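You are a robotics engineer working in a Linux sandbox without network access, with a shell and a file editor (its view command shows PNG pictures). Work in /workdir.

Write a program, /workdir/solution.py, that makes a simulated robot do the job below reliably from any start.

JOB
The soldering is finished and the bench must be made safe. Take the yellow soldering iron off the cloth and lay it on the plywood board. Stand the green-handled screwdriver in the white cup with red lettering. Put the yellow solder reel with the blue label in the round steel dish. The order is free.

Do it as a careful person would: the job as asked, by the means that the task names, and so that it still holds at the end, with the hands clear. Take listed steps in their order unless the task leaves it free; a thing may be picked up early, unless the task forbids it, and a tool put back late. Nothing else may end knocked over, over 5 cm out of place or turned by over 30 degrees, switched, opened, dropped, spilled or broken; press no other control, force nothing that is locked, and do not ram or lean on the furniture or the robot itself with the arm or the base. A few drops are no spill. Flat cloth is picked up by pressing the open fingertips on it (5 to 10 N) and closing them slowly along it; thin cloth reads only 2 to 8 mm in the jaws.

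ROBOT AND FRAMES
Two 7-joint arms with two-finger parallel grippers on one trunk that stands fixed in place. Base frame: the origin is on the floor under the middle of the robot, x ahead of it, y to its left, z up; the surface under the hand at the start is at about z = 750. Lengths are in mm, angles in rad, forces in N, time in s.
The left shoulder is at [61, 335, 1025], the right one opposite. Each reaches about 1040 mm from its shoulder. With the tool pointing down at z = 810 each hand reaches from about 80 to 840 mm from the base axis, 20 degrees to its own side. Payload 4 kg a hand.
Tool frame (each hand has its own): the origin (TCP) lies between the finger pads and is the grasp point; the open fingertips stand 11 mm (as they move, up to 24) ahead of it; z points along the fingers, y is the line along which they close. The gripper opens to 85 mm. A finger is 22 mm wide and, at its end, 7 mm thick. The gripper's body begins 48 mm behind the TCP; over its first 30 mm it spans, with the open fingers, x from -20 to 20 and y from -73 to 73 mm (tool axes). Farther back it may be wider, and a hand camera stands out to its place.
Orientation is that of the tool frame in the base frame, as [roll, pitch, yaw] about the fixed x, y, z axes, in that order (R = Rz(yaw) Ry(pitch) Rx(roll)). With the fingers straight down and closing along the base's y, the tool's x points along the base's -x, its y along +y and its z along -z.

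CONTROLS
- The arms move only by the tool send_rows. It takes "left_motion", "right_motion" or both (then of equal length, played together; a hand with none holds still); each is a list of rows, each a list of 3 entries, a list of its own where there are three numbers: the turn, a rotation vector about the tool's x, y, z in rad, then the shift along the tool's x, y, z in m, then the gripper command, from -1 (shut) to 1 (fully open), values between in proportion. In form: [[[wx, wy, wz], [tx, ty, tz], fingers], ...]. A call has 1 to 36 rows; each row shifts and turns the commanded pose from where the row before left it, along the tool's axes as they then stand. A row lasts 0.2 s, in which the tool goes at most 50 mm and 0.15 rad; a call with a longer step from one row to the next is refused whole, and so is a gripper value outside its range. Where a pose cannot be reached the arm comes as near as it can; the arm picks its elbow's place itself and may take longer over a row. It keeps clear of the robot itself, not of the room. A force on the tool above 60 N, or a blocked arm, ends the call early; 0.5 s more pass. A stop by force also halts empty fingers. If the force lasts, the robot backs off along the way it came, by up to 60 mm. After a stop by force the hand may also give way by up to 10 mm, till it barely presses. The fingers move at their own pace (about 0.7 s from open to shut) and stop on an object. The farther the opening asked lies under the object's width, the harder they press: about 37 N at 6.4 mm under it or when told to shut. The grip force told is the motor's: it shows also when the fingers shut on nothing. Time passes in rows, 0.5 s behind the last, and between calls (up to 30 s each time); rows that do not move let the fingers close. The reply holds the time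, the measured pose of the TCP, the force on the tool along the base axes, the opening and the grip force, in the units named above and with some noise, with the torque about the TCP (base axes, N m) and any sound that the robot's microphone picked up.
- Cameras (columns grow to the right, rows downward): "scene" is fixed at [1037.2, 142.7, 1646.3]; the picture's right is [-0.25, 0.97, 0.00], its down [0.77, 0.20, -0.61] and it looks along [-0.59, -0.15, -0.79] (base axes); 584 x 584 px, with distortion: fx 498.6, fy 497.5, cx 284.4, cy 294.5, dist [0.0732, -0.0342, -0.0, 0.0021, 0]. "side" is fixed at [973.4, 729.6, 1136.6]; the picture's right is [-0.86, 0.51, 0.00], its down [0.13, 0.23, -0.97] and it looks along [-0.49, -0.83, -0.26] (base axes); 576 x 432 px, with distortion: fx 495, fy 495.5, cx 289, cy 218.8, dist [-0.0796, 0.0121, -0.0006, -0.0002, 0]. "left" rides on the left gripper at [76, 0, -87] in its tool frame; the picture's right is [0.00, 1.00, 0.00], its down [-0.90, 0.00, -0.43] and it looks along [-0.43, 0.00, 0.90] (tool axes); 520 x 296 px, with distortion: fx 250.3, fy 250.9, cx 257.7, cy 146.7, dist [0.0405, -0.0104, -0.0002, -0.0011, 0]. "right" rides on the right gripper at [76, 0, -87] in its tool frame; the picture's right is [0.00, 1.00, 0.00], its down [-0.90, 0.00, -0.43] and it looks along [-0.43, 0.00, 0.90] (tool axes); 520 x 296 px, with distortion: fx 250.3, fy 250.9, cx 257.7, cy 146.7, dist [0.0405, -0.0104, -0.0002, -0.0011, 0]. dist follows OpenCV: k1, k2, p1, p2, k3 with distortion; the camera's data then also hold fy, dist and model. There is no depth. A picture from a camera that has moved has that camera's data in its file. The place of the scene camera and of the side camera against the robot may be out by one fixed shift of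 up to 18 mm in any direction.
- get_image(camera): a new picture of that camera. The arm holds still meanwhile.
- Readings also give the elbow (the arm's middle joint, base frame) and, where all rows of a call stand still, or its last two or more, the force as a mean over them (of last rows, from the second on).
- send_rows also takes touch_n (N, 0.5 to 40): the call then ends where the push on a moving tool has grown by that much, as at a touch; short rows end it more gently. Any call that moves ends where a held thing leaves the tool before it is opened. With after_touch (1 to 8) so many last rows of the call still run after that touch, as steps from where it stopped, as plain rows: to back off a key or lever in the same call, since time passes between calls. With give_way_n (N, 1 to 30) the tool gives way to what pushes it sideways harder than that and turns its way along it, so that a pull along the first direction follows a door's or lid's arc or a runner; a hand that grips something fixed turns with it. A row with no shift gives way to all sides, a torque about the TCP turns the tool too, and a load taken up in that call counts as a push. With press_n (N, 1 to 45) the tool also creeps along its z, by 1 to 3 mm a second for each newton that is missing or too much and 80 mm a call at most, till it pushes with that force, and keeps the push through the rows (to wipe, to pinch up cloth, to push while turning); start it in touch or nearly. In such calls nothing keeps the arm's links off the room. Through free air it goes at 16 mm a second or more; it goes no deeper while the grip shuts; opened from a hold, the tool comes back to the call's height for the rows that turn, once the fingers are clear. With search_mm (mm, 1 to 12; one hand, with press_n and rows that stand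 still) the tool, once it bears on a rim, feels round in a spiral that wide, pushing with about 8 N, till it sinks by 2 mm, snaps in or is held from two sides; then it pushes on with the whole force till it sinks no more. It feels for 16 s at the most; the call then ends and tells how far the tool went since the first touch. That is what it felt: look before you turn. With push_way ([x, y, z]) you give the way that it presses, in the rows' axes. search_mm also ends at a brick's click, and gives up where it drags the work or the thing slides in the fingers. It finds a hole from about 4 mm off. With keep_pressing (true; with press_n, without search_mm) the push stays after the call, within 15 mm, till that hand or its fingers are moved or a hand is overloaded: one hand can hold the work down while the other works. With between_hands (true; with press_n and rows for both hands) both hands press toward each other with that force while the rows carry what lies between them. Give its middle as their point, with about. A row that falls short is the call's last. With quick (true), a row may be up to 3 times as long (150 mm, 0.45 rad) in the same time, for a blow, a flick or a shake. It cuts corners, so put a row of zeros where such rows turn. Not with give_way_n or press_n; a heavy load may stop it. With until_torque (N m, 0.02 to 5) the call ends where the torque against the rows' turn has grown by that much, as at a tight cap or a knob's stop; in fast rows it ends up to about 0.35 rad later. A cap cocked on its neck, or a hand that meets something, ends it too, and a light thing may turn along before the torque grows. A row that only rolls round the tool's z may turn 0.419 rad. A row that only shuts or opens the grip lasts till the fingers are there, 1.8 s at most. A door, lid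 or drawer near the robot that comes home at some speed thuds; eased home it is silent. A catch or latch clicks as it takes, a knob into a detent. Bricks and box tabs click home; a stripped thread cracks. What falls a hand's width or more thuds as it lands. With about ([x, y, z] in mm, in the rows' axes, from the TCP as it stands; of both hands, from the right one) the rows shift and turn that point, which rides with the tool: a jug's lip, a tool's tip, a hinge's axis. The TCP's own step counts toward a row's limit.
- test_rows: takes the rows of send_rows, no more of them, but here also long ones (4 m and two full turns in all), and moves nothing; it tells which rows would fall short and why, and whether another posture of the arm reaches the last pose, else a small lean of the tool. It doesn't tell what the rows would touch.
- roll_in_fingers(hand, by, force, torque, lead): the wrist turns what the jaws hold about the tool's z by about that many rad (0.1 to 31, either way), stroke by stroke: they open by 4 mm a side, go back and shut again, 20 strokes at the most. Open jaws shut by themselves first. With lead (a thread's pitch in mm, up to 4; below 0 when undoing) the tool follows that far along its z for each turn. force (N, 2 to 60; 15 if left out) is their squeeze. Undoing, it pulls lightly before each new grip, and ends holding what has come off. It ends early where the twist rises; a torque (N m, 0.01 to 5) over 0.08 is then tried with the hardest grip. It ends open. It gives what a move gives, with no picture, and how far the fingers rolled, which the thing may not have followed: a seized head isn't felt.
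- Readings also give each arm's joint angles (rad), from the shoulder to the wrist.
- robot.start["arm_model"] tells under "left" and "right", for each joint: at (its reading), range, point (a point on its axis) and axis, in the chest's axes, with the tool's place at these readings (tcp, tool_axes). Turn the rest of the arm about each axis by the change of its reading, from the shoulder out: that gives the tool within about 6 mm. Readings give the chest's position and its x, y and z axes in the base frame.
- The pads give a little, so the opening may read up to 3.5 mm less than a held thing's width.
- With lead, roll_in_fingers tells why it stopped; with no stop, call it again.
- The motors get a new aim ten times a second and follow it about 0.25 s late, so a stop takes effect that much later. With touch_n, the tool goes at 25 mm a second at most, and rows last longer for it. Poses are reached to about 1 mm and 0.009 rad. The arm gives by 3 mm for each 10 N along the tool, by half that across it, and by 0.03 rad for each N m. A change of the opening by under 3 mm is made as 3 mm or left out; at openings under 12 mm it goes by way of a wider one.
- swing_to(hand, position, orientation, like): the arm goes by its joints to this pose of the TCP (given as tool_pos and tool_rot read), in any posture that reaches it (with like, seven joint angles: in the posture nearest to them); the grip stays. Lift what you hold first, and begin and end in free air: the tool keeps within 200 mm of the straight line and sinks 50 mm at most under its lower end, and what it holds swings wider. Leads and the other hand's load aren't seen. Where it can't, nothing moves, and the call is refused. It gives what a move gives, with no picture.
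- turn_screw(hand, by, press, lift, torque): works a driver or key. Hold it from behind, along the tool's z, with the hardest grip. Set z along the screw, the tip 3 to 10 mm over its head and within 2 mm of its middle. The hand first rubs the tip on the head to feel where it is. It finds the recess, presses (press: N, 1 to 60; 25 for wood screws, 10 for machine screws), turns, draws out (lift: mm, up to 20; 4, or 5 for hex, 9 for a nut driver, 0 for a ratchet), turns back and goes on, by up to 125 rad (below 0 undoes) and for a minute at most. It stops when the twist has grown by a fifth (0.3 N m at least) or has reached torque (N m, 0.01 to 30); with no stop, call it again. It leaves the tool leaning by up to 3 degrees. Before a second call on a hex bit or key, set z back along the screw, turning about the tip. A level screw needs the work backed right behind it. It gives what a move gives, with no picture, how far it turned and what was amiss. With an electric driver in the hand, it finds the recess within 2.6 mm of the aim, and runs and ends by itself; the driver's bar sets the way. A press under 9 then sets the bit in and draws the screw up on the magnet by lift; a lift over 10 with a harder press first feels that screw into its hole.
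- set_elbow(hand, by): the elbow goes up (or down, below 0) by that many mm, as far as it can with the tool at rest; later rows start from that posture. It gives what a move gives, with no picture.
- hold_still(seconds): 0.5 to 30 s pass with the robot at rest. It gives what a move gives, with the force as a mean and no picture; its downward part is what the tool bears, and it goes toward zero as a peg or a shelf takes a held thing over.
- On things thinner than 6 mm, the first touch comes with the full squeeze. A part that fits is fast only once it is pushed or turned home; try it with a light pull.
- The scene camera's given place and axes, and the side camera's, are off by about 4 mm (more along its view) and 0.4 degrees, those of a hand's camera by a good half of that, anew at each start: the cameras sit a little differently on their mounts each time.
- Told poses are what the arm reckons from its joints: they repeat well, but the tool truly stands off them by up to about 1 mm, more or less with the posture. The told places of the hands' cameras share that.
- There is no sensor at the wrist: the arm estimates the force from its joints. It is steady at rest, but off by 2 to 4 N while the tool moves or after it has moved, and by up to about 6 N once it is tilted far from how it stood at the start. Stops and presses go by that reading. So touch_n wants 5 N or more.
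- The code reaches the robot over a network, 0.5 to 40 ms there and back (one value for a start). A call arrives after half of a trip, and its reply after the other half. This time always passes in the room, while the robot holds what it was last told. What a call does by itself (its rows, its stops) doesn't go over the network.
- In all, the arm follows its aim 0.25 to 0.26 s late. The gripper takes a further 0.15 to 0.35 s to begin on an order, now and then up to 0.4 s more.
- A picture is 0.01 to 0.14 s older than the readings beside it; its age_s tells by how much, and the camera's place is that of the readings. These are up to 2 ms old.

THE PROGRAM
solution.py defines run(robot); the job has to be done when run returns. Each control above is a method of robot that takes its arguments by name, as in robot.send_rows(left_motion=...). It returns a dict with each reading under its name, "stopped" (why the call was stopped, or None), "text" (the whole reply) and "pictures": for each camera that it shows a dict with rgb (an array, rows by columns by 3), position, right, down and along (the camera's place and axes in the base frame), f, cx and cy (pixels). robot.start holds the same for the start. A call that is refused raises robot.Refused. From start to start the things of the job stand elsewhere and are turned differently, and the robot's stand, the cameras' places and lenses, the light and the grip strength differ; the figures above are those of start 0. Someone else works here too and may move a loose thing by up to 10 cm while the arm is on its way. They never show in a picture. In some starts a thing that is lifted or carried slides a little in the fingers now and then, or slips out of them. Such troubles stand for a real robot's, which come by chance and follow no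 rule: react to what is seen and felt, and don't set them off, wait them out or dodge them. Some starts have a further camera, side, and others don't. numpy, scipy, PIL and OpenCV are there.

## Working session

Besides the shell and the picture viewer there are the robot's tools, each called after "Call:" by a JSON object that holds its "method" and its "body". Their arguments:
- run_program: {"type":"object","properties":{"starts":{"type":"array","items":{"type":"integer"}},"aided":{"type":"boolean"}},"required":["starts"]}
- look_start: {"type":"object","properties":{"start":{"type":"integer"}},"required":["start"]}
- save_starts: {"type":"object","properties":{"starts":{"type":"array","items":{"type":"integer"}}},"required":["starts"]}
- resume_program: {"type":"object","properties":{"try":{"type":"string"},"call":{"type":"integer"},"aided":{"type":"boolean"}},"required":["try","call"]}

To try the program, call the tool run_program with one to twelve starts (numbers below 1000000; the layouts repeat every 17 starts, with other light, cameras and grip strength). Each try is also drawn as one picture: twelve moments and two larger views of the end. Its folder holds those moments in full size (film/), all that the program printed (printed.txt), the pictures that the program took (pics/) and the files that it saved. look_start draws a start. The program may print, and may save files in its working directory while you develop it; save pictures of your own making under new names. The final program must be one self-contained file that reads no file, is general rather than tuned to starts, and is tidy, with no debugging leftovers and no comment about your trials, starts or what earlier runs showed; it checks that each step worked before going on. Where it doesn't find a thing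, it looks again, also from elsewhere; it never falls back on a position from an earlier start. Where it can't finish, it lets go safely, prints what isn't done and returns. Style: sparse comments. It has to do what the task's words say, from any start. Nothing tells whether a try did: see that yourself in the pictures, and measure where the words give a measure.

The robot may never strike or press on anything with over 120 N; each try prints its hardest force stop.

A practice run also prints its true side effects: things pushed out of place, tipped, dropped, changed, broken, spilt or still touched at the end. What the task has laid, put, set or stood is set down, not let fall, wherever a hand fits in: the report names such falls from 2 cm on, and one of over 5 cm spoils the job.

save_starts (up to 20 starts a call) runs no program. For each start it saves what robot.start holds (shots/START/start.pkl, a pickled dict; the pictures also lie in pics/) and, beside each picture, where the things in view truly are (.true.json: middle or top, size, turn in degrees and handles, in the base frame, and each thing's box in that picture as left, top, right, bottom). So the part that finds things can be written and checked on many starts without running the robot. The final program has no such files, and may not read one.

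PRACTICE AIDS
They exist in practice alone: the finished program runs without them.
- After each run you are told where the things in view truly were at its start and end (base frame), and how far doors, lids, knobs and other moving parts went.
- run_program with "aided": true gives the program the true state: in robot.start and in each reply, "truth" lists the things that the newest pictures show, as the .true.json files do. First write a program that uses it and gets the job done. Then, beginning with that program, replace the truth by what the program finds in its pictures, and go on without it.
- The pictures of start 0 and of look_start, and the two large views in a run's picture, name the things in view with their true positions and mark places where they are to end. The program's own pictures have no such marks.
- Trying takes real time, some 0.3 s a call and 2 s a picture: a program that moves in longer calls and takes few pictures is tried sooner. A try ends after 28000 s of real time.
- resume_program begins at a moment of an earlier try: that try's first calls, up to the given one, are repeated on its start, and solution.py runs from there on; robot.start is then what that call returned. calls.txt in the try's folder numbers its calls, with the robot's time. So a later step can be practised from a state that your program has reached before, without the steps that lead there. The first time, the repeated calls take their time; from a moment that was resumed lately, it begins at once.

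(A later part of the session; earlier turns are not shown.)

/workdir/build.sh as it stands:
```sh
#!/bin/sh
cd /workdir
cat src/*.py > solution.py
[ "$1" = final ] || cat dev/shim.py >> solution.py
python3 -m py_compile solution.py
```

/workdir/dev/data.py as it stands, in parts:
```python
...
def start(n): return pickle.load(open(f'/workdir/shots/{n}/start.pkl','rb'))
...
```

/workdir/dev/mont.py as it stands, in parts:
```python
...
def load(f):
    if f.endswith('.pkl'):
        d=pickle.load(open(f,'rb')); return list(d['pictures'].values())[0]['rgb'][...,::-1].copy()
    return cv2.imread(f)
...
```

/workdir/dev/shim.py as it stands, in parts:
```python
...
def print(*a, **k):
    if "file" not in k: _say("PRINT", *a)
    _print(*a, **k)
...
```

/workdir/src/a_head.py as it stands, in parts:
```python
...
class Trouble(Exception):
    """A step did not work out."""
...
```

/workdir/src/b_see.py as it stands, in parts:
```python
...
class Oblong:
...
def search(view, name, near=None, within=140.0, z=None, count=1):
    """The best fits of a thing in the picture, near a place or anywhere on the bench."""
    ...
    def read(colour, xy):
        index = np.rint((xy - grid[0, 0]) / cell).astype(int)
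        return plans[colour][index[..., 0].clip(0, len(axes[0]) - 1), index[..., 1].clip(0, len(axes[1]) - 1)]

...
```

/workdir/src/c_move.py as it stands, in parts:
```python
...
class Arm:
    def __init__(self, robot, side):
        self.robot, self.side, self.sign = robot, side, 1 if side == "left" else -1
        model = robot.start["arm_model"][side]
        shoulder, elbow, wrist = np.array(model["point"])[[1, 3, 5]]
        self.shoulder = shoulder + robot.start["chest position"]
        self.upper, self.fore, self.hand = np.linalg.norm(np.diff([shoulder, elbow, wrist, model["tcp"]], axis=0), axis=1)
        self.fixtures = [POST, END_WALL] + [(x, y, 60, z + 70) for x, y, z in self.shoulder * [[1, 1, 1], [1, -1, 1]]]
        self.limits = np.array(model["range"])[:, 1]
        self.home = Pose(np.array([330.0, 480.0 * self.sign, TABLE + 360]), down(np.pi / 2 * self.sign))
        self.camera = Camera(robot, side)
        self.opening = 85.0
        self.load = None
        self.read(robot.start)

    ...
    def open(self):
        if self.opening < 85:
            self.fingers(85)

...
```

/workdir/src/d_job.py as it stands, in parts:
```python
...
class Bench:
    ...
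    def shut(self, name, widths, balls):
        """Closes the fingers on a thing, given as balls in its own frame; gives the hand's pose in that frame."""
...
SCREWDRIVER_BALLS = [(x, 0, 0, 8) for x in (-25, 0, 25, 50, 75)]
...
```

```bash
cd /workdir && cat src/d_job.py
```

```text
# ---------------------------------------------------------------- the bench

BULK = {"cup": (50, TABLE + 107), "reel": (28, TABLE + 28), "dish": (34, TABLE + 15)}
BOARD_HALF, BOARD_HEIGHT = np.array([133.0, 54.0]), 18.0
SWEEP = patch((330, 560, 790), (-450, -150, 150, 450))

Held = namedtuple("Held", "name in_hand taken_at")


class Places(dict):
    def __missing__(self, name):
        raise Trouble(f"it is not known where the {name} is")


def least(options):
    """The (cost, choice) pair with the least cost."""
    return min(options, key=lambda option: option[0], default=(np.inf, None))


def choose(options):
    cost, choice = least(options)
    if not np.isfinite(cost):
        raise Trouble("no arm has a clear way to it")
    return choice


def placed_balls(pose, balls):
    balls = np.array(balls, float)
    return np.c_[pose.place(balls[:, :3]), balls[:, 3]]


class Bench:
    """Finds things, picks them up and sets them down, with one arm at a time."""

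    def __init__(self, robot):
        self.robot = robot
        self.arms = [Arm(robot, "left"), Arm(robot, "right")]
        self.scene = Camera(robot, "scene")
        self.known = Places()
        self.overview = []
        self.held = None
        self.handled = False

    def obstacles(self, *ignored):
        return [(*found.pos[:2], *BULK[name]) for name, found in self.known.items()
                if name in BULK and name not in ignored]

    def level(self, name, point):
        """The height at which a thing shows if it lies at a point."""
        board = self.known.get("board")
        if board and name != "board" and (np.abs(board.frame.inverse().place(point)[:2]) < BOARD_HALF).all():
            return SHAPES[name].z + BOARD_HEIGHT
        return SHAPES[name].z

    def use(self, arm):
        if arm is not self.arm:
            self.arm.park()
        self.arm = arm

    def park(self):
        for arm in sorted(self.arms, key=lambda arm: arm is not self.arm):
            arm.park()
            arm.open()

    def survey(self):
        self.park()
        self.overview = [self.scene.view()] + [arm.view() for arm in self.arms]

    def look_at(self, point, distance, yaws=angles(12)):
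        """A picture of a point from a pose that is easy to take, with the camera toward one of the yaws."""
        options = []
        for arm in self.arms:
            inward = np.cross(UP, unit((arm.shoulder - point) * [1, 1, 0]))
            for yaw, lean in patch(yaws, (0.0, 0.25, 0.5, 0.75)):
                rot = turn(inward, lean) @ down(yaw)
                pose = Pose(point - rot @ (CAMERA + distance * SIGHT), rot)
                if pose.pos[2] > OVER_ALL + 20:
                    options.append((arm.effort(pose, self.obstacles(), 85) + 3 * lean + 0.3 * (arm is not self.arm)
                                    + 0.1 * pose.angle_to(arm.pose), (arm, pose)))
        arm, pose = choose(options)
        self.use(arm)
        arm.open()
        arm.travel(pose, self.obstacles())
        return arm.view()

    def inspect(self, name, guess):
        """Goes to look closely, with a long thing lying across the picture; gives it (or None) and the picture."""
        is_long = name in ("board", "iron")
        for _ in range(3):
            across = guess.yaw + np.pi / 2 + patch((0, np.pi), (-0.3, 0, 0.3)).sum(1)
            view = self.look_at(guess.pos, 350 if name == "board" else 260, across if is_long else angles(12))
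            z = self.level(name, guess.pos)
            found = recognise(view, name, guess.pos, z=z, leniency=0.2)
            if found is None:
                break
            askew = is_long and abs(np.sin(found.yaw - guess.yaw)) > 0.7
            if apart(found.pos, guess.pos) < 60 and z == self.level(name, found.pos) and not askew:
                return (found if found.score > SHAPES[name].sure else None), view
            guess = found
        return None, view

    def guesses(self, name):
        """Places worth a close look: where it last was, what the overview suggests, then all over the bench."""
        if name in self.known:
            yield self.known.pop(name)
        else:
            yield from likely(name, self.overview)[:2]
        self.survey()
        yield from likely(name, self.overview)[:4]
        for spot in SWEEP:
            yield from likely(name, [self.look_at(np.r_[spot, TABLE], 380)], 0.4)[:1]

    def locate(self, name):
        for guess in self.guesses(name):
            try:
                found, _ = self.inspect(name, guess)
            except Trouble:
                continue
            if found:
                self.known[name] = found
                return found
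        raise Trouble(f"the {name} was not found")

    def sight(self, view, name, leniency=0.1):
        """Finds a thing again in a picture; tells how far it has got from where it was last seen."""
        before = self.known[name]
        found = recognise(view, name, before.pos, 120, before.pos[2], leniency)
        if found is None:
            raise Trouble(f"the {name} is no longer in sight")
        self.known[name] = found
        return apart(found.pos, before.pos) + 40 * abs(wrap(found.yaw - before.yaw))

    def confirm(self, name, tolerance):
        if self.sight(self.arm.view(), name) > tolerance:
            raise Trouble(f"the {name} has moved")
        return self.known[name]

    def confirm_between_fingers(self, name):
        found, (colour, places, enough) = self.known[name], SHAPES[name].marks[0]
        if self.arm.view().share(colour, found.pos[:2] + places @ found.frame.rot[:2, :2].T, found.pos[2]) < enough / 2:
            raise Trouble(f"the {name} is not between the fingers")

    def grasp_effort(self, arm, frame, grasp, opening):
        others = [body for body in self.obstacles() if apart(body, frame.pos) > 12]
        return max(arm.effort((frame @ grasp).back(back), others, opening) for back in (0, 50, 110))

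    def approach(self, arm, name, grasp, opening):
        """Brings the open hand to just short of a grasp, following the thing by sight; gives the grasp's pose."""
        self.use(arm)
        arm.travel((self.known[name].frame @ grasp).back(110), self.obstacles())
        arm.fingers(opening)
        arm.creep((self.confirm(name, 25).frame @ grasp).back(45))
        pose = self.confirm(name, 12).frame @ grasp
        arm.creep(pose.back(32))
        return pose

    def shut(self, name, widths, balls):
        """Closes the fingers on a thing, given as balls in its own frame; gives the hand's pose in that frame."""
        arm = self.arm
        arm.fingers(0)
        if not widths[0] < arm.width < widths[1]:
            raise Trouble(f"the fingers missed the {name}")
        in_hand = arm.pose.inverse() @ self.known.pop(name).frame
        self.hold(Held(name, in_hand.moved(-Y * in_hand.pos[1]), arm.pose), balls)
        return self.held.in_hand.inverse()

    def hold(self, held, balls):
        self.held, self.handled = held, True
        self.arm.load = placed_balls(held.in_hand, balls)

    def lower(self, pose, above, below, settle=False):
        """Sets the load down; it has to bear within the given distances from the pose."""
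        arm = self.arm
        if not arm.feel(pose.moved(-UP * below), above + below):
            raise Trouble("nothing took the load")
        if settle and arm.pose.pos[2] > pose.pos[2] + 8:
            arm.press(9)
        if arm.pose.pos[2] > pose.pos[2] + above:
            raise Trouble("the load came down on something")

    def note_parting(self):
        if self.held:
            name, frame = self.held.name, self.arm.pose @ self.held.in_hand
            yaw = np.arctan2(frame.rot[1, 0], frame.rot[0, 0]) if isinstance(SHAPES[name], Oblong) else 0.0
            self.known[name] = Found(np.r_[frame.pos[:2], self.level(name, frame.pos)], yaw, 0.0, 0.0)
        self.held = self.arm.load = None

    def release(self, slack):
        arm = self.arm
        self.note_parting()
        if slack:
            arm.fingers(min(arm.width + slack, 85))
        arm.follow(between(arm.pose, arm.pose.back(30), 8.0) + between(arm.pose.back(30), arm.pose.back(100), 20.0))

    def back_off(self):
        """After trouble: puts a load back where it came from and gets the hand clear."""
        arm = self.arm
        if arm.load is not None:
            try:
                arm.travel(self.held.taken_at.moved(UP * 80), self.obstacles(), TABLE + 25)
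                arm.feel(self.held.taken_at.moved(-UP * 10), 30)
            except (Trouble, self.robot.Refused):
                if arm.load is not None:
                    arm.feel(arm.pose.moved(UP * (TABLE - arm.pose.pos[2])), 15)
        self.note_parting()
        if arm.pose.pos[2] < OVER_ALL or arm.opening == 0:
            self.release(10 if arm.opening == 0 else 0)


# ---------------------------------------------------------------- the iron

IRON_MIDDLE = np.array([39.0, 18.0, 0.0])
IRON_BALLS = [(x, 0, 0, 12) for x in range(-60, 151, 30)]


def iron_grasps():
    """Across the middle of the handle, leaning about its axis as far as reach demands."""
    for lean, yaw in patch(np.radians(np.arange(-40, 41, 2)), (0, np.pi)):
        grasp = Pose(-3 * X, turn(X, lean) @ down(yaw)).back(tips_ahead(22) - 7)
        yield 5 * abs(lean) + (1.0 if yaw == 0 else 0.0), grasp


def on_board(bench, iron_yaw):
    """The iron's frame when it lies along the middle of the board, turned as little as may be."""
    board = bench.known["board"]
    spin = turn(UP, iron_yaw + wrap(2 * (board.yaw - iron_yaw)) / 2)
    return Pose(np.r_[board.pos[:2], bench.level("iron", board.pos)] - spin @ IRON_MIDDLE, spin)


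def lay_iron(bench):
    bench.locate("board")
    iron = bench.locate("iron")
    goal = on_board(bench, iron.yaw)
    arm, grasp = choose((cost + bench.grasp_effort(arm, iron.frame, grasp, 42)
                         + 0.3 * arm.effort((goal @ grasp).moved(UP * 60), bench.obstacles(), 42), (arm, grasp))
                        for arm in bench.arms for cost, grasp in iron_grasps())
    pose = bench.approach(arm, "iron", grasp, 42)
    if not arm.feel(pose.back(-16), 34):
        raise Trouble("the fingers did not come down beside the handle")
    bench.confirm_between_fingers("iron")
    # Narrower fingers reach deeper when the hand leans, so it presses again before it shuts.
    arm.press(10)
    arm.fingers(27)
    arm.press(10)
    grasp = bench.shut("iron", (17, 27), IRON_BALLS)
    arm.follow(between(arm.pose, arm.pose.back(12).moved(UP * 12), 5.0))
    # It comes over the board sideways, high enough for an end that droops, and only then moves along it.
    over, along = (goal @ grasp).moved(UP * 42), goal.rot[:, 0]
    arm.glide(arm.pose.back((over.pos[2] - arm.pose.pos[2]) / -arm.pose.rot[2, 2]), 10.0)
    for stop in over.moved(along * np.clip(along @ (arm.pose.pos - over.pos), -90, 90)), over:
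        arm.travel(stop, bench.obstacles(), TABLE + 35)
    bench.lower(goal @ grasp, 14, 22, settle=True)
    bench.release(10)


def iron_is_on_board(bench):
    board, view = bench.inspect("board", bench.known["board"])
    iron = board and recognise(view, "iron", board.pos, z=bench.level("iron", board.pos), leniency=0.1)
    if not iron:
        return False
    bench.known.update(board=board, iron=iron)
    ends = (board.frame.inverse() @ iron.frame).place([-54 * X, 153 * X])
    return bool((np.abs(ends[:, :2]) < BOARD_HALF - [0, 12]).all())


# ---------------------------------------------------------------- the reel

DISH_FLOOR = 5.0
REEL_BALLS = [(0, 0, -13, 15), (0, 0, 0, 26)]


def reel_grasp(lean):
    """From above, with the fingertips high enough on the reel to clear the rim of the dish."""
    return Pose(UP * (11 * abs(lean) - 14), turn(Y, lean) @ down(0)).back(tips_ahead(51))


def spun(grasp):
    return [Pose(np.zeros(3), turn(UP, yaw)) @ grasp for yaw in angles(24)]


def short_of(dish, pose, height, slant):
    """Above a pose and to its side, so that the camera sees the dish past the held reel, along a slant."""
    raised, ray = pose.moved(UP * height), pose.rot @ [-slant, 0, 1]
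    eye = raised.place(CAMERA)
    return raised.moved(dish.pos - eye - ray * (dish.pos[2] - eye[2]) / ray[2])


def in_dish(bench):
    return Pose(np.r_[bench.known["dish"].pos[:2], SHAPES["reel"].z + DISH_FLOOR], np.eye(3))


def reel_set_down(bench, arm, grasp, coming_from):
    """The easiest pose in which to set the reel into the dish, with its cost."""
    dish, others = bench.known["dish"], bench.obstacles("dish", "reel")
    return least((max(arm.effort(pose, others, 66), arm.effort(short_of(dish, pose, 35, 0.11), others, 52))
                  + 0.15 * pose.angle_to(coming_from), pose) for pose in (in_dish(bench) @ way for way in spun(grasp)))


def reel_pick(bench, arm, lean):
    """The easiest grasp with this lean from which the arm also gets to the dish, with its cost."""
    cost, grasp = least((bench.grasp_effort(arm, bench.known["reel"].frame, grasp, 76) + 0.1 * grasp.angle_to(arm.pose),
                         grasp) for grasp in spun(reel_grasp(lean)))
    cost += reel_set_down(bench, arm, grasp, grasp)[0] + 3 * abs(lean) + 2 * max(lean, 0) + 0.3 * (arm is not bench.arm)
    return cost, (arm, grasp)


def put_reel(bench):
    if "dish" not in bench.known:
        bench.locate("dish")
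    bench.locate("reel")
    arm, grasp = choose(reel_pick(bench, arm, lean) for arm in bench.arms for lean in np.arange(-3, 4) * 0.17)
    arm.creep(bench.approach(arm, "reel", grasp, 76))
    bench.confirm("reel", 8)
    grasp = bench.shut("reel", (42, 56), REEL_BALLS)
    arm.glide(arm.pose.moved(UP * 35), 8.0)
    for _ in range(4):
        pose = choose([reel_set_down(bench, arm, grasp, arm.pose)])
        arm.travel(short_of(bench.known["dish"], pose, 35, 0.11), bench.obstacles(), TABLE + 25)
        view = arm.view()
        guess = bench.known.pop("dish")
        dish = recognise(view, "dish", guess.pos, leniency=0.15)
        if dish is None:
            raise Trouble("the dish is no longer in sight")
        bench.known["dish"] = dish
        if apart(dish.pos, guess.pos) > 20:
            continue
        arm.glide(short_of(dish, pose, 28, 0.2))
        # Dish and reel are measured in one picture, so that the camera's own error drops out.
        view, top = arm.view(), (arm.pose @ bench.held.in_hand).pos
        again = recognise(view, "dish", dish.pos, 30, leniency=0.15)
        reel = recognise(view, "reel", top, 25, top[2], leniency=0.25)
        if again and reel and apart(again.pos, dish.pos) < 5:
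            pose = Pose(np.r_[(arm.pose.pos + again.pos - reel.pos)[:2], pose.pos[2]], pose.rot)
            arm.glide(pose.moved(UP * 20), 10.0)
            bench.lower(pose, 6, 10)
            bench.release(12)
            return
    raise Trouble("the reel could not be lined up with the dish")


def reel_is_in_dish(bench):
    """The reel covers the place where the dish was last seen, and no empty dish stands near."""
    dish = bench.known.get("dish")
    if dish is None or apart(dish.pos, bench.known["reel"].pos) > 60:
        return False
    reel, view = bench.inspect("reel", dish)
    empty = recognise(view, "dish", dish.pos)
    if empty:
        bench.known["dish"] = empty
    return bool(reel) and not empty and apart(reel.pos, dish.pos) < 7


# ---------------------------------------------------------------- the screwdriver

CAP, PINCH, BLADE = -33.0 * X, -13.0 * X, 79.0 * X
COLLAR_EDGES = [(25, 6.0, -1), (35, 4.5, 1), (41, 2.8, -1)]
SCREWDRIVER_BALLS = [(x, 0, 0, 8) for x in (-25, 0, 25, 50, 75)]
CUP_FLOOR = TABLE + 3
CUP_STOPS = [(130, 85), (117, 38), (60, 0)]
GRASP_TILT, STAND_LEAN = np.radians(30), np.radians(9)


def tilted_grasp():
    """Near the cap, with the fingers pointing toward the blade, so that they can follow it into the cup."""
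    rot = turn(Y, -GRASP_TILT) @ down(0)
    return Pose(CAP + 16 * X - 7 * UP - rot @ [-11, 0, tips_ahead(15)], rot)


def upright_grasps():
    return [Pose(UP * (11 * abs(lean) - 7), turn(Y, lean) @ down(yaw)).back(tips_ahead(15))
            for lean, yaw in patch((-0.3, 0.0, 0.3), (0, np.pi))]


def standing(cup, yaw):
    """The screwdriver's frame when it stands in the cup, leaning away from yaw with its cap close to the wall."""
    rot = turn(UP, yaw) @ turn(Y, np.pi / 2 - STAND_LEAN)
    return Pose(np.r_[cup.pos[:2], CUP_FLOOR] - 14 * heading(yaw) - rot @ BLADE, rot)


def before_cup(pose, height, distance):
    """A stop on the way to a pose in the cup, from which the camera sees the rim."""
    return pose.moved(UP * height - distance * unit(pose.rot[:, 2] * [1, 1, 0]))


def screwdriver_in_hand(view, hand, as_taken):
    """Where the held screwdriver is now: it can droop about the pads and slide along its axis."""
    probes = np.array([(x + step, 0, radius, sign * np.sign(step)) for x, radius, sign in COLLAR_EDGES
                       for step in np.arange(-2.5, 3)])
    slides = np.arange(-10, 20, 0.5)
    fits = []
    for droop in np.radians(np.arange(-12, 50)):
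        pivoted = as_taken @ Pose(PINCH, turn(Y, droop)) @ Pose(-PINCH, np.eye(3))
        green = view.colour_at("green", (hand @ pivoted).place(probes[:, :3] + slides[:, None, None] * X))
        misfit = 1 - 2 * seen_mean(green * probes[:, 3]) + 0.002 * np.abs(slides)
        fits.append((misfit.min(), pivoted @ Pose(slides[misfit.argmin()] * X, np.eye(3))))
    misfit, in_hand = least(fits)
    if misfit > 0.45:
        raise Trouble("the screwdriver has turned too far in the fingers")
    return in_hand


def way_into_cup(bench, arm, grasp):
    """The easiest side from which to stand the screwdriver in the cup, with its cost."""
    options = []
    for yaw in angles(24):
        pose = standing(bench.known["cup"], yaw) @ grasp
        stops = [pose] + [before_cup(pose, *stop) for stop in CUP_STOPS]
        options.append((max(arm.effort(stop, bench.obstacles("cup"), 24) for stop in stops), yaw))
    return least(options)


def take_screwdriver(bench, arm, grasp):
    pose = bench.approach(arm, "screwdriver", grasp, 36)
    if not arm.feel(pose.back(-10), 22) or (pose.inverse() @ arm.pose).pos[2] < -9:
        raise Trouble("the fingers did not come down beside the handle")
    bench.confirm_between_fingers("screwdriver")
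    grasp = bench.shut("screwdriver", (10, 19), SCREWDRIVER_BALLS)
    arm.glide(arm.pose.moved(UP * 35), 8.0)
    return grasp


def turn_screwdriver(bench, awkwardness):
    """Lays the screwdriver down again close by, so that it is less awkward to take with a tilted hand."""
    lying = bench.known["screwdriver"]
    arm, grasp = choose((bench.grasp_effort(arm, lying.frame, grasp, 36) + 2 * abs(grasp.rot[0, 2]), (arm, grasp))
                        for arm in bench.arms for grasp in upright_grasps())

    def cost(place):
        off_strip = abs(place.pos[0] - 365) > max(75, abs(lying.pos[0] - 365))
        if off_strip or gap(placed_balls(place.frame, SCREWDRIVER_BALLS), bench.obstacles() + [POST]) < 25:
            return np.inf
        return (bench.grasp_effort(arm, place.frame, grasp, 36) + awkwardness(place.frame)
                + 0.1 * abs(wrap(place.yaw - lying.yaw)) + 0.004 * apart(place.pos, lying.pos))

    shifts = [np.zeros(3)] + [70 * heading(yaw) for yaw in angles(8)]
    places = [lying._replace(pos=lying.pos + shift, yaw=yaw) for shift in shifts for yaw in angles(18)]
    pose = choose((cost(place), place) for place in places).frame @ take_screwdriver(bench, arm, grasp)
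    arm.travel(pose.moved(UP * 30), bench.obstacles(), TABLE + 25)
    bench.lower(pose, 12, 10)
    bench.release(14)


def tilted_pick(bench):
    """A function that gives the better arm, with its cost, to take the screwdriver from a frame to the cup."""
    grasp = tilted_grasp()
    costs = {arm: way_into_cup(bench, arm, grasp)[0] for arm in bench.arms}
    return lambda frame: least((bench.grasp_effort(arm, frame, grasp, 36) + cost - min(costs.values()), arm)
                               for arm, cost in costs.items() if np.isfinite(cost))


def stand_screwdriver(bench):
    for may_turn in (True, False):
        bench.locate("cup")
        pick = tilted_pick(bench)
        cost, arm = pick(bench.locate("screwdriver").frame)
        if cost < 1.2 or not may_turn:
            break
        turn_screwdriver(bench, lambda frame: pick(frame)[0])
    arm = choose([(cost, arm)])
    as_taken = take_screwdriver(bench, arm, tilted_grasp()).inverse()

    def in_cup():
        return standing(bench.known["cup"], yaw) @ bench.held.in_hand.inverse()

    def come_over(pose):
        arm.travel(pose, bench.obstacles(), BULK["cup"][1] + 5)

    def still_lined_up():
        view, before = arm.view(), in_cup()
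        bench.hold(bench.held._replace(in_hand=screwdriver_in_hand(view, arm.pose, as_taken)), SCREWDRIVER_BALLS)
        return bench.sight(view, "cup", 0.2) < 18 and before.angle_to(in_cup()) < 0.2

    for _ in range(5):
        yaw = choose([way_into_cup(bench, arm, bench.held.in_hand.inverse())])
        for move, stop in zip((come_over, arm.glide, arm.creep), CUP_STOPS):
            move(before_cup(in_cup(), *stop))
            if not still_lined_up():
                break
        else:
            arm.creep(in_cup().moved(UP * 30))
            bench.lower(in_cup(), 14, 12)
            bench.release(7)
            return
    raise Trouble("the screwdriver could not be lined up with the cup")


def screwdriver_is_in_cup(bench):
    """Green shows inside the rim, from where the hand is or from one of three sides."""
    point = bench.known["cup"].pos
    if apart(point, bench.known["screwdriver"].pos) > 150:
        return False
    opening = np.concatenate([radius * circle(3 * radius) for radius in range(2, 44, 2)])
    for yaw in (None, *angles(3)):
        view = bench.arm.view() if yaw is None else bench.look_at(point, 260, yaw + np.array([-0.5, 0.0, 0.5]))
        cup = recognise(view, "cup", point, leniency=0.2)
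        if cup and view.share("green", cup.pos[:2] + opening, cup.pos[2]) > 0.012:
            return True
    return False


# ---------------------------------------------------------------- the job

STEPS = [
    ("lay the soldering iron on the plywood board", lay_iron, iron_is_on_board),
    ("put the solder reel in the steel dish", put_reel, reel_is_in_dish),
    ("stand the screwdriver in the cup", stand_screwdriver, screwdriver_is_in_cup),
]


def attempt(bench, action, *args):
    """The action's result; None after trouble, with the hand empty and clear again."""
    try:
        return action(bench, *args)
    except (Trouble, bench.robot.Refused) as trouble:
        print(f"{action.__name__}: {trouble}")
        if action is not Bench.back_off:
            attempt(bench, Bench.back_off)
        return None


def run(robot):
    bench = Bench(robot)
    attempt(bench, Bench.survey)
    attempt(bench, Bench.locate, "cup")
    left_undone = []
    for words, do, is_done in STEPS:
        for _ in range(10):
            bench.handled = False
            attempt(bench, do)
            if bench.handled and attempt(bench, is_done):
                break
        else:
            left_undone.append(words)
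    attempt(bench, Bench.park)
    print("Not done: " + "; ".join(left_undone) if left_undone else "All three things are in their places.")
```

```bash
cd /workdir && ls && cat dev/shim.py && cat dev/lg.sh && awk 'length>120{print FILENAME": "FNR": "length}' src/*.py
```

```text
__pycache__
build.sh
dev
pics
runs
shots
solution.py
src
start0
viz


# ---- development logging
import time as _time, pickle as _pickle, traceback as _tb
np.set_printoptions(precision=1, suppress=True, linewidth=220)
_log = open("log.txt", "w"); _state = {"clock": 0, "n": 0, "views": []}
def _say(*a): print(f"{_state['clock']:6.1f}", *a, file=_log, flush=True)
class _Robot:
    def __init__(s, r): s.r = r; s.start = r.start; s.Refused = r.Refused
    def __getattr__(s, name):
        def call(**kw):
            _state["n"] += 1
            rep = getattr(s.r, name)(**kw)
            _state["clock"] = rep.get("clock", _state["clock"])
            if name == "get_image":
                _state["pic"] = (_state["n"], kw["camera"], rep["pictures"][kw["camera"]], rep.get("truth"))
                tr = {t["name"]: t for t in rep.get("truth") or []}
                now = {k: f"{k.split()[-1]}{[int(c) for c in tr[k]['centre']]}@{tr[k]['yaw']:.0f}t{tr[k]['tilt']}" for k in ('soldering iron','plywood work board','green screwdriver','white tool cup','solder reel','steel parts dish') if k in tr}
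                ch = [v for k, v in now.items() if _state.get(k) != v]; _state.update(now)
                if ch: _say(f"#{_state['n']} TRUE", *ch)
            else:
                h = kw.get("hand") or ("left" if "left_motion" in kw else "right")
                _say(f"#{_state['n']}", name, h, len(kw.get(h + "_motion", [])), {k: v for k, v in kw.items() if k in ("touch_n", "press_n", "by")} or "", np.array(rep[h + "_tool_pos"]), "F", np.array(rep[h + "_ft_force"]), "w", rep[h + "_width"], "q", " ".join(f"{q:.2f}" for q in rep[h + "_joint angles"]), (rep["stopped"] or "")[:90])
            return rep
        return call
_view = Arm.view
def _v(self):
    v = _view(self); v.tag = _state["n"]
    _state["views"].append(dict(n=_state["n"], side=self.side, pic=_state["pic"][2], truth=_state["pic"][3], pos=self.pose.pos, rot=self.pose.rot, width=self.width, gains=self.camera.gains, asks=[]))
    v.rec = _state["views"][-1]
    return v
Arm.view = _v
_search = search
def search(view, name, near=None, within=140.0, z=None, count=1):
    t = _time.process_time(); out = _search(view, name, near, within, z, count)
    if hasattr(view, "rec"): view.rec["asks"].append((name, None if near is None else np.array(near), within, z, [tuple(f) for f in out]))
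    _say("   see", getattr(view, "tag", "fixed"), name, *[f"{f.pos[:2]}@{np.degrees(f.yaw):.0f} s{f.score:.2f} g{f.grow:.1f}" for f in out], f"({_time.process_time()-t:.1f}s)")
    return out
_sih = screwdriver_in_hand
def screwdriver_in_hand(view, hand, as_taken):
    out = _sih(view, hand, as_taken)
    tr = [t for t in _state["pic"][3] or [] if t["name"] == "green screwdriver"]
    _say("   inhand", view.tag, f"droop {np.degrees(as_taken.angle_to(out)):.0f}", out.place(23 * X), tr and hand.inverse().place(tr[0]["centre"]))
    return out
_attempt = attempt
def attempt(bench, action, *args):
    _say("==", action.__name__, *args); out = _attempt(bench, action, *args); _say("== ->", action.__name__, out if isinstance(out, bool) else ""); return out
_print = print
def print(*a, **k):
    if "file" not in k: _say("PRINT", *a)
    _print(*a, **k)
_run = run
def run(robot):
    try: _run(_Robot(robot))
    except Exception: _say(_tb.format_exc()); raise
    finally:
        for v in _state["views"]: v["pic"] = dict(v["pic"])
        _pickle.dump(_state["views"], open("views.pkl", "wb"))
#!/bin/sh
# lg.sh RUN from to
sed -n "$2,$3p" /workdir/runs/$1/log.txt | sed 's/ q [-0-9. ]*//; s/send_rows //; s/the force on the tool changed by as much.*/TOUCH/; s/ ([0-9.]*s)//; s/{.touch_n.: \([0-9]*\)}/t\1/; s/\[ */[/g; s/  */ /g' | cut -c1-${4:-170}
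src/c_move.py: 73: 122
```

```bash
cd /workdir && ls runs | tail -30 && python3 - <<'E'
import glob,re
rows=[]
for f in sorted(glob.glob('runs/*/log.txt')):
    L=open(f).read().split('\n')
    step=None
    for i,l in enumerate(L):
        m=re.search(r'== (\w+)',l)
        if m and '->' not in l: step=m.group(1)
        if step=='stand_screwdriver' and 'send_rows' in l:
            m=re.search(r'send_rows (\w+) 1 .* w ([\d.]+)',l)
            if m and float(m.group(2))<20:
                # following widths
                nxt=[re.search(r' w ([\d.]+)',x).group(1) for x in L[i+1:i+8] if ' w ' in x]
                rows.append((f.split('/')[1],float(m.group(2)),nxt[:4]))
for r in rows[-70:]: print(r)
import numpy as np
print(np.sort([r[1] for r in rows]))
E
```

```text
011_start8
011_start9
012_start7
013_start7
014_start12
014_start13
014_start14
014_start15
014_start16
014_start5
014_start7
014_start8
015_start14
016_start41
016_start46
016_start47
016_start48
016_start49
016_start50
017_start46
018_start5
019_start41
019_start46
019_start47
023_start51
023_start52
023_start53
023_start54
023_start55
023_start56
('011_start8', 14.4, ['14.4', '14.4', '14.4', '24.0'])
('011_start8', 14.4, ['14.4', '14.4', '14.4', '24.9'])
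('011_start8', 14.1, ['14.1', '14.1', '14.1', '24.0'])
('011_start8', 14.1, ['14.1', '14.1', '14.1', '27.6'])
('011_start8', 14.1, ['14.1', '14.1', '14.1', '24.0'])
('011_start8', 14.1, ['14.1', '14.1', '14.1', '24.0'])
('011_start8', 14.1, ['14.1', '14.1', '14.1', '24.0'])
('011_start8', 14.1, ['14.1', '14.1', '14.1', '24.0'])
('011_start9', 14.4, ['14.4', '14.4', '14.4'])
('014_start12', 14.1, ['14.1', '12.8', '12.8', '27.3'])
('014_start12', 14.1, ['14.1', '0.0', '10.1', '10.1'])
('014_start12', 14.1, ['0.0', '10.1', '10.1'])
('014_start12', 14.5, ['14.5', '14.5', '14.5', '28.8'])
('014_start12', 14.5, ['0.0', '10.1', '10.1'])
('014_start12', 14.5, ['14.5', '0.0', '10.1', '10.1'])
('014_start12', 14.1, ['14.1', '0.0', '10.1', '10.1'])
('014_start12', 14.1, ['14.1', '14.1', '14.1'])
('014_start13', 14.1, ['14.1', '14.1', '14.1', '28.9'])
('014_start13', 14.1, ['14.1', '14.1', '14.1', '14.1'])
('014_start14', 14.5, ['14.5', '13.9', '13.9'])
('014_start15', 14.0, ['14.0', '14.0', '14.0', '14.0'])
('014_start16', 14.0, ['14.0', '14.0', '14.0', '28.0'])
('014_start16', 14.0, ['14.0', '14.0', '14.0'])
('014_start5', 14.4, ['14.4', '14.4', '14.4'])
('014_start7', 14.1, ['14.1', '14.1', '14.1', '28.4'])
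('014_start7', 14.1, ['14.1', '14.1', '14.1', '28.4'])
('014_start7', 14.1, ['14.1', '14.1', '14.1', '14.1'])
('014_start8', 14.4, ['14.4', '14.4', '14.4'])
('016_start41', 13.9, ['13.9', '13.9', '13.9', '27.6'])
('016_start41', 13.9, ['13.9', '13.9', '13.9', '27.6'])
('016_start41', 13.9, ['13.9', '13.9', '13.9', '13.9'])
('016_start41', 13.9, ['13.9', '13.9', '13.9', '27.6'])
('016_start41', 13.9, ['13.9', '13.9', '13.9', '13.9'])
('016_start41', 13.9, ['13.9', '13.9', '13.9', '13.9'])
('016_start41', 13.9, ['13.9', '13.9', '13.9', '13.9'])
('016_start41', 13.9, ['13.9', '13.9', '13.9', '13.9'])
('016_start41', 13.9, ['13.9', '13.9', '13.9', '27.6'])
('016_start41', 13.9, ['13.9', '13.9', '13.9', '13.9'])
('016_start41', 13.9, ['13.9', '13.9', '13.9', '28.3'])
('016_start41', 13.9, ['13.9', '13.9', '13.9', '13.9'])
('016_start41', 13.9, ['13.9', '13.9', '13.9', '13.9'])
('016_start41', 14.4, ['14.4', '14.4', '14.4', '14.4'])
('016_start46', 13.7, ['13.7', '13.7', '13.7', '28.1'])
('016_start46', 14.0, ['14.0', '13.7', '13.7', '13.7'])
('016_start46', 14.0, ['14.0', '14.0', '14.0', '14.0'])
('016_start47', 14.1, ['14.1', '14.1', '14.1', '14.1'])
('016_start47', 14.4, ['14.4', '14.4', '14.4', '14.4'])
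('016_start48', 14.3, ['14.3', '14.3', '14.3'])
('016_start49', 14.4, ['14.0', '14.0', '14.0', '14.0'])
('016_start50', 13.5, ['13.5', '12.8', '12.8', '27.2'])
('016_start50', 14.0, ['14.0', '14.0', '14.0'])
('019_start41', 13.9, ['13.9', '13.9', '13.9', '27.6'])
('019_start41', 13.9, ['13.9', '13.9', '13.9', '13.9'])
('019_start46', 13.3, ['13.0', '13.0', '13.0', '27.4'])
('019_start46', 14.4, ['0.0', '10.1', '10.1'])
('019_start46', 14.0, ['0.0', '10.1', '10.1'])
('019_start46', 14.4, ['14.4', '14.4', '14.4', '14.4'])
('019_start47', 14.1, ['14.1', '14.1', '14.1', '14.1'])
('019_start47', 14.1, ['14.1', '14.1', '14.1', '14.1'])
('023_start51', 14.0, ['14.0', '14.0', '14.0'])
('023_start52', 14.1, ['14.1', '14.1', '14.1', '28.1'])
('023_start52', 14.4, ['14.4', '14.4', '14.4'])
('023_start53', 13.9, ['13.9', '13.9', '13.9', '27.6'])
('023_start53', 13.9, ['13.9', '13.9', '13.9'])
('023_start54', 14.0, ['14.0', '14.0', '14.0', '14.0'])
('023_start54', 14.4, ['14.4', '14.4', '14.4'])
('023_start55', 13.9, ['13.9', '13.9', '13.9', '28.1'])
('023_start55', 13.9, ['13.9', '13.9', '13.9'])
('023_start56', 16.8, ['16.8', '26.4', '26.4'])
('023_start56', 14.0, ['14.0', '14.4', '14.4'])
[13.3 13.5 13.6 13.7 13.7 13.9 13.9 13.9 13.9 13.9 13.9 13.9 13.9 13.9
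 13.9 13.9 13.9 13.9 13.9 13.9 13.9 13.9 13.9 13.9 13.9 13.9 13.9 13.9
 14.  14.  14.  14.  14.  14.  14.  14.  14.  14.  14.  14.1 14.1 14.1
 14.1 14.1 14.1 14.1 14.1 14.1 14.1 14.1 14.1 14.1 14.1 14.1 14.1 14.1
 14.1 14.1 14.1 14.1 14.1 14.1 14.1 14.1 14.1 14.1 14.1 14.1 14.1 14.1
 14.3 14.4 14.4 14.4 14.4 14.4 14.4 14.4 14.4 14.4 14.4 14.4 14.4 14.4
 14.4 14.4 14.4 14.4 14.4 14.4 14.4 14.4 14.4 14.4 14.5 14.5 14.5 14.5
 14.5 16.8]
```

```bash
cd /workdir && grep -n "stand_screwdriver" runs/023_start56/log.txt | head; N=$(grep -n "== stand_screwdriver" runs/023_start56/log.txt | head -1 | cut -d: -f1); dev/lg.sh 023_start56 $N $((N+70)); ls runs/023_start56 runs/023_start56/film
```

```text
89: 134.3 == stand_screwdriver
105: 158.1 PRINT stand_screwdriver: the screwdriver is no longer in sight
109: 160.3 == -> stand_screwdriver 
110: 160.3 == stand_screwdriver
133: 200.5 PRINT stand_screwdriver: it slipped out of the fingers
138: 203.7 == -> stand_screwdriver 
141: 203.7 == stand_screwdriver
172: 248.2 == -> stand_screwdriver 
 134.3 == stand_screwdriver
 137.8 #63 left 14 [249.6 -38. 1021.8] F [2.4 0.5 0. ] w 84.8
 137.8 see 64 cup [271. -26.]@0 s0.98 g1.3
 137.8 see fixed screwdriver [353.6 158.4]@107 s0.81 g-1.5 [733. 169.8]@46 s0.36 g-0.7 [948.3 1.4]@97 s0.18 g-0.8
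 137.8 see 4 screwdriver [348.2 144.2]@108 s0.91 g-0.6 [194.4 102.1]@89 s0.35 g3.1 [720.5 160.9]@65 s0.32 g0.8
 137.8 see 5 screwdriver [650.7 -434.4]@162 s0.25 g-0.5 [715.1 -454.4]@-18 s0.11 g-2.9
 140.5 #65 left 8 [327.6 133.7 925.1] F [0.9 -0.2 0.4] w 84.8
 140.5 see 66 screwdriver [349.7 153.9]@107 s0.99 g-0.1
 141.5 #67 left 2 [327.7 132.9 965.3] F [1.1 -0.6 -1.2] w 84.8
 144.1 #68 swing_to left 0 [329.5 480.4 1110.5] F [1.8 -0.9 -1.1] w 84.8
 151.7 #69 right 35 [371.8 81.3 868.6] F [0.2 -1.6 3.3] w 63.6
 153.6 #70 set_elbow right 0 {'by': 31.94644862339419} [371.8 81.2 869.1] F [0. -0.6 1.9] w 63.6
 154.9 #71 right 1 [371.8 81.2 869.1] F [-0.1 -0.5 1.9] w 36.4
 154.9 see 72 screwdriver [348.1 152.5]@106 s0.98 g-0.4
 158.1 #73 right 13 t8 [359.4 111.4 816.1] F [0.1 0.3 2.9] w 36.4
 158.1 see 74 screwdriver
 158.1 PRINT stand_screwdriver: the screwdriver is no longer in sight
 158.1 == back_off
 160.3 #75 right 8 [373.7 62.7 903.1] F [-1.2 -1.2 3.4] w 36.4
 160.3 == -> back_off 
 160.3 == -> stand_screwdriver 
 160.3 == stand_screwdriver
 161.8 #76 right 1 [372.7 62.7 902.6] F [-0.8 -2.1 2. ] w 85.2
 163.9 #77 right 8 [283.4 -46.4 1023.2] F [1.1 -1.3 2.1] w 85.2
 163.9 see 78 cup [269.2 -29.3]@0 s0.96 g0.7
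 166.2 #79 right 8 [359.5 131.4 923.4] F [-0.4 -1.4 2.7] w 85.2
 166.2 see 80 screwdriver
 167.2 #81 right 2 [359.7 131.3 965.5] F [0.1 1.5 0.7] w 85.2
 173.9 #82 swing_to right 0 [329.9 -479.9 1109.8] F [-1.2 0.2 1.4] w 85.2
 173.9 see fixed screwdriver [498.3 -49.3]@115 s0.91 g-0.7 [732.9 169.8]@47 s0.36 g-0.8
 173.9 see 84 screwdriver [497.1 -64.8]@110 s0.87 g1.5 [708.9 157.6]@-153 s0.40 g-0.1 [190.8 88.5]@-108 s0.28 g0.7
 173.9 see 85 screwdriver [494.8 -57.2]@108 s0.67 g-0.6 [650.7 -434.4]@163 s0.25 g-0.8 [715.5 -454.5]@-18 s0.12 g-2.8
 178.4 #86 right 15 [485.6 -28.6 925.5] F [-0.1 0.1 0.5] w 85.2
 178.4 see 87 screwdriver [500.8 -53.4]@112 s0.99 g-0.1
 185.2 #88 right 31 [529.6 -122.3 872. ] F [-1.5 -0.2 4.6] w 85.2
 188.1 #89 set_elbow right 0 {'by': 132.23367135054286} [529.5 -122.3 872. ] F [0. -1.2 1. ] w 85.2
 189.4 #90 right 1 [529.7 -122.5 872. ] F [-1.2 -0.9 1.4] w 36.4
 189.4 see 91 screwdriver [493.7 -52.2]@113 s0.98 g-0.1
 192.8 #92 right 14 t8 [509.6 -91.4 814.9] F [-3.1 -1.6 2.7] w 36.4
 192.8 see 93 screwdriver [494.1 -52.8]@112 s1.00 g-0.1
 194.1 #94 right 3 t8 [508. -86.3 803.6] F [-0.7 -1.9 4.1] w 36.4
 198.3 #95 right 20 t6 [501.6 -69.6 775.3] F [-3. -0.3 3.4] w 36.8stopped in row 18 (right hand): TOUCH
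 199.7 #97 right 1 [501.9 -70.1 776.6] F [-1.5 -2.4 6.9] w 16.8
 200.5 #98 right 5 [501.7 -70.2 789.1] F [-0.8 -1.2 3.2] w 16.8stopped in row 3 (right hand): the held thing left the tool; the commanded pose is now the
 200.5 PRINT stand_screwdriver: it slipped out of the fingers
 200.5 == back_off
 201.6 #99 right 1 [501.6 -70.3 789.1] F [-0.7 -0.9 3.8] w 26.4
 203.7 #100 right 8 [520.8 -116.9 875.9] F [-1.5 0. 3.4] w 26.4
 203.7 == -> back_off 
 203.7 == -> stand_screwdriver 
 203.7 == screwdriver_is_in_cup
 203.7 == -> screwdriver_is_in_cup False
 203.7 == stand_screwdriver
 205.2 #101 right 1 [520.8 -116.7 875.5] F [-1.6 -0.7 4.2] w 85.2
 207.8 #102 right 10 [281. -50.1 1023.5] F [-0.4 -2.5 0.2] w 85.2
 207.8 see 103 cup [269.3 -29.3]@0 s0.97 g0.8
 210.2 #104 right 9 [506.8 -72.2 923.8] F [-0.6 0.4 1.5] w 85.2
 210.2 see 105 screwdriver [487. -55.1]@115 s1.00 g-0.1
 212.4 #106 right 8 [518.2 -122.7 872.2] F [-1.3 -2.1 3.3] w 85.2
 213.9 #107 right 1 [518.3 -122.9 872.3] F [-1.1 -2. 3.2] w 36.4
 213.9 see 108 screwdriver [486.1 -53.6]@115 s0.99 g-0.0
 217.3 #109 right 14 t8 [504.2 -92.4 815.7] F [-2.4 -1. 4.8] w 36.4
 217.3 see 110 screwdriver [486.7 -54.1]@115 s1.00 g-0.1
 218.6 #111 right 3 t8 [501.3 -86. 805.4] F [-0.4 -0.8 3.8] w 36.4
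 222.5 #112 right 21 t6 [495.4 -71.7 777.3] F [0.2 -1.7 6.6] w 36.4stopped in row 17 (right hand): TOUCH
 223.8 #114 right 1 [495.3 -71.8 777. ] F [-0.1 -2.2 5.9] w 14.0
 225.3 #115 right 5 [494.7 -72.1 811.7] F [-2.7 0.2 1.1] w 14.0
 233.1 #116 right 36 [334.8 -66.2 983.7] F [-1.6 -3.3 2.5] w 14.4
 233.1 inhand 117 droop 12 [22. 0.1 44.5] []
 233.1 see 117 cup [276.6 -29.1]@0 s0.94 g-0.2
 234.6 #118 right 4 [339.9 -66.1 987.6] F [-2.2 -2.1 2.7] w 14.4
runs/023_start56:
calls.txt
film
film.png
log.txt
pics
printed.txt
solution.py
views.pkl

runs/023_start56/film:
00_0s.png
01_16s.png
02_35s.png
03_53s.png
04_70s.png
05_90s.png
06_108s.png
07_132s.png
08_160s.png
09_185s.png
10_222s.png
11_254s.png
```

```bash
cd /workdir && python3 - <<'E'
import re
p='src/d_job.py'; s=open(p).read()
s=s.replace('bench.shut("screwdriver", (10, 19), SCREWDRIVER_BALLS)','bench.shut("screwdriver", (11, 16), SCREWDRIVER_BALLS)')
s=s.replace('raise Trouble(f"the fingers missed the {name}")','raise Trouble(f"the fingers do not hold just the {name}")')
open(p,'w').write(s)
p='src/c_move.py'; s=open(p).read()
s=s.replace('''        shoulder, elbow, wrist = np.array(model["point"])[[1, 3, 5]]
        self.shoulder = shoulder + robot.start["chest position"]
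        self.upper, self.fore, self.hand = np.linalg.norm(np.diff([shoulder, elbow, wrist, model["tcp"]], axis=0), axis=1)
''','''        chain = np.array([*model["point"][1::2], model["tcp"]])
        self.shoulder = chain[0] + robot.start["chest position"]
        self.upper, self.fore, self.hand = np.linalg.norm(np.diff(chain, axis=0), axis=1)
''')
open(p,'w').write(s)
E
./build.sh && python3 - <<'E'
import pickle,sys,glob
sys.path.insert(0,'/workdir')
import numpy as np
st=pickle.load(open(sorted(glob.glob('/workdir/shots/*/start.pkl'))[0],'rb'))
m=st['arm_model']['left']; print(len(m['point']), type(m['point']))
chain=np.array([*m["point"][1::2], m["tcp"]]); print(chain, np.linalg.norm(np.diff(chain,axis=0),axis=1))
E
awk 'length>120{print FILENAME": "FNR": "length}' src/*.py; rm -f log.txt
```

```text
7 <class 'list'>
[[ 60.6 335.3   0. ]
 [161.  325.4 408.5]
 [430.  163.5 424.1]
 [429.8 163.5 114.6]] [420.77359708 314.35007555 309.50006462]
```

Call:
{"method": "run_program", "body": {"starts": [56], "aided": true}}

```text
start 56: the program ran to its end; ended at 213 s after 108 calls; force stops 0; side effects: none; picture: runs/024_start56/film.png
truly, at the start (base frame, mm): soldering iron middle [804.0, 165.0, 762.0], turned 90.0 degrees; plywood work board middle [644.0, 80.0, 761.0], turned 90.0 degrees; green screwdriver middle [344.0, 174.0, 756.0], turned 106.0 degrees; white tool cup middle [272.0, -30.0, 803.0], turned 117.0 degrees; solder reel middle [283.0, 293.0, 763.0], turned 34.0 degrees; steel parts dish middle [394.0, 393.0, 757.0], turned -32.0 degrees; steel tweezers middle [514.0, -60.0, 754.0], turned 93.0 degrees; tweezers leg middle [520.0, -70.0, 754.0], turned to -0.0 degrees (shut 0.0, open 5.0); black board brush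 middle [505.0, 115.0, 758.0], turned 87.0 degrees; dark phone mid-frame middle [300.0, 500.0, 753.0], turned 90.0 degrees; flux tin middle [330.0, -300.0, 760.0], turned 90.0 degrees; red glue box middle [625.0, 460.0, 810.0], turned 95.0 degrees; pale phone mid-frame middle [540.0, -280.0, 753.0], turned 95.0 degrees; red screwdriver middle [525.0, 275.0, 756.0], turned 160.0 degrees; red tool kit box middle [640.0, 452.0, 771.0], turned 84.0 degrees; iron stand middle [733.0, -103.0, 792.0], turned 90.0 degrees
truly, at the end (base frame, mm): soldering iron middle [643.0, 76.0, 778.0], turned 91.0 degrees; plywood work board middle [644.0, 80.0, 761.0], turned 90.0 degrees; green screwdriver middle [274.0, -27.0, 795.0], turned -31.0 degrees; white tool cup middle [272.0, -30.0, 803.0], turned 117.0 degrees; solder reel middle [387.0, 379.0, 768.0], turned -23.0 degrees; steel parts dish middle [393.0, 393.0, 757.0], turned -32.0 degrees; dark phone mid-frame middle [300.0, 500.0, 753.0], turned 90.0 degrees; white adaptor box middle [515.0, -550.0, 780.0], turned 86.0 degrees; flux tin middle [330.0, -300.0, 760.0], turned 90.0 degrees; red glue box middle [625.0, 460.0, 810.0], turned 95.0 degrees
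truly, parts that move: tweezers leg turns from 0 (shut) to 5 (open) degrees: -0 at the start, -0 to -0 on the way, -0 at the end
put_reel: it slipped out of the fingers
All three things are in their places.
```

```bash
cd /workdir && N=$(grep -n "== stand_screwdriver" runs/024_start56/log.txt | head -1 | cut -d: -f1); dev/lg.sh 024_start56 $N $((N+70))
```

```text
 152.8 == stand_screwdriver
 156.3 #78 left 14 [249.9 -38.3 1021.1] F [1.2 -0.8 0.6] w 84.8
 156.3 see 79 cup [270.9 -26. ]@0 s0.99 g1.2
 156.3 see fixed screwdriver [353.6 158.4]@107 s0.81 g-1.6 [733.3 169.7]@45 s0.36 g-0.6 [948.3 1.4]@97 s0.18 g-0.8
 156.3 see 4 screwdriver [348.1 144.3]@109 s0.90 g-0.4 [714.4 148.4]@60 s0.43 g1.7 [191.8 98.2]@106 s0.29 g0.7
 156.3 see 5 screwdriver [639.3 -431.2]@164 s0.25 g-0.6 [706.5 -451.8]@-18 s0.12 g-2.8
 159.3 #80 left 8 [328.5 132.7 925.3] F [0.9 0.6 0.5] w 84.8
 159.3 see 81 screwdriver [349.6 154.5]@106 s1.00 g-0.1
 160.3 #82 left 2 [328.2 132.1 964.6] F [1.4 0.4 0.1] w 84.8
 162.8 #83 swing_to left 0 [329.6 480.3 1110.5] F [2. -0.5 -0.1] w 84.8
 170.4 #84 right 35 [370.8 81.8 870.2] F [-1.8 0.3 4. ] w 63.2
 172.3 #85 set_elbow right 0 {'by': 31.134853423068535} [370.9 82.1 870.7] F [-1.5 -2.7 3.6] w 63.2
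 173.6 #86 right 1 [370.9 82.1 870.8] F [-1.5 -2.7 3.6] w 36.4
 173.6 see 87 screwdriver [348.1 152.7]@106 s0.98 g-0.6
 176.8 #88 right 13 t8 [359.5 112.4 814.9] F [-3.7 -2.3 2.9] w 36.4
 176.8 see 89 screwdriver [348.4 152.2]@106 s1.00 g-0.3
 178.0 #90 right 3 t8 [358.6 117.4 804.6] F [-1. -0.2 3.8] w 36.4
 182.4 #91 right 21 t6 [353.8 134.9 775.4] F [-1.6 -0.7 3.8] w 36.4stopped in row 19 (right hand): TOUCH
 183.7 #93 right 1 [354. 134.5 776.5] F [-1.6 -0.9 5.4] w 14.4
 185.2 #94 right 5 [353.9 134.1 810.6] F [-1.6 -0.5 3. ] w 14.4
 193.0 #95 right 36 [335.8 -63.6 981.1] F [-2.8 -2.9 3.1] w 14.4
 193.0 #96 TRUE screwdriver[324, -57, 937]@-30t83
 193.0 inhand 96 droop 7 [24.8 -0. 41.8] [26. 0.3 38.1]
 193.0 see 96 cup [276.6 -28.8]@0 s0.92 g-0.3
 194.2 #97 right 3 [299.4 -42.8 972.4] F [0. -3.1 2.6] w 14.4
 194.2 #98 TRUE screwdriver[292, -39, 927]@-32t76
 194.2 inhand 98 droop 6 [24.7 -0. 41. ] [25.6 0.3 38.4]
 194.2 see 98 cup [276.1 -28.5]@0 s0.98 g-0.3
 197.8 #99 right 14 t8 [265.6 -22.1 914.4] F [-1.5 -2.9 3.2] w 14.4
 197.8 #100 TRUE screwdriver[258, -18, 869]@-30t77
 197.8 inhand 100 droop 9 [24. -0. 42.9] [26.1 0.3 38.1]
 197.8 see 100 cup [276.2 -29.1]@0 s0.86 g-1.1
 199.7 #101 right 6 t8 [265.8 -22.4 886.8] F [-2.5 -2. 4.6] w 14.4
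 204.4 #102 right 23 t6 [266.5 -22.5 852.7] F [0.2 -0.9 4.1] w 14.4stopped in row 21 (right hand): TOUCH
 205.5 #103 right 1 [266.7 -22.5 852.7] F [0.2 -0.9 4.4] w 21.6
 207.6 #104 right 8 [325.7 -56.1 927.5] F [-2.2 -2.9 1.9] w 21.6
 207.6 == -> stand_screwdriver 
 207.6 == screwdriver_is_in_cup
 207.6 #105 TRUE screwdriver[274, -27, 795]@-31t47
 207.6 see 105 cup [276.6 -29.3]@0 s0.80 g-0.9
 207.6 == -> screwdriver_is_in_cup True
 207.6 == park
 208.6 #106 right 2 [325. -56.5 964.7] F [-3. -2. 3.8] w 21.6
 212.0 #107 swing_to right 0 [329.9 -480.1 1109.9] F [-0.7 -0.9 1.7] w 21.6
 213.5 #108 right 1 [329.8 -480.4 1110.1] F [-0.4 -1.2 2.2] w 85.2
 213.5 == -> park 
 213.5 PRINT All three things are in their places.
```

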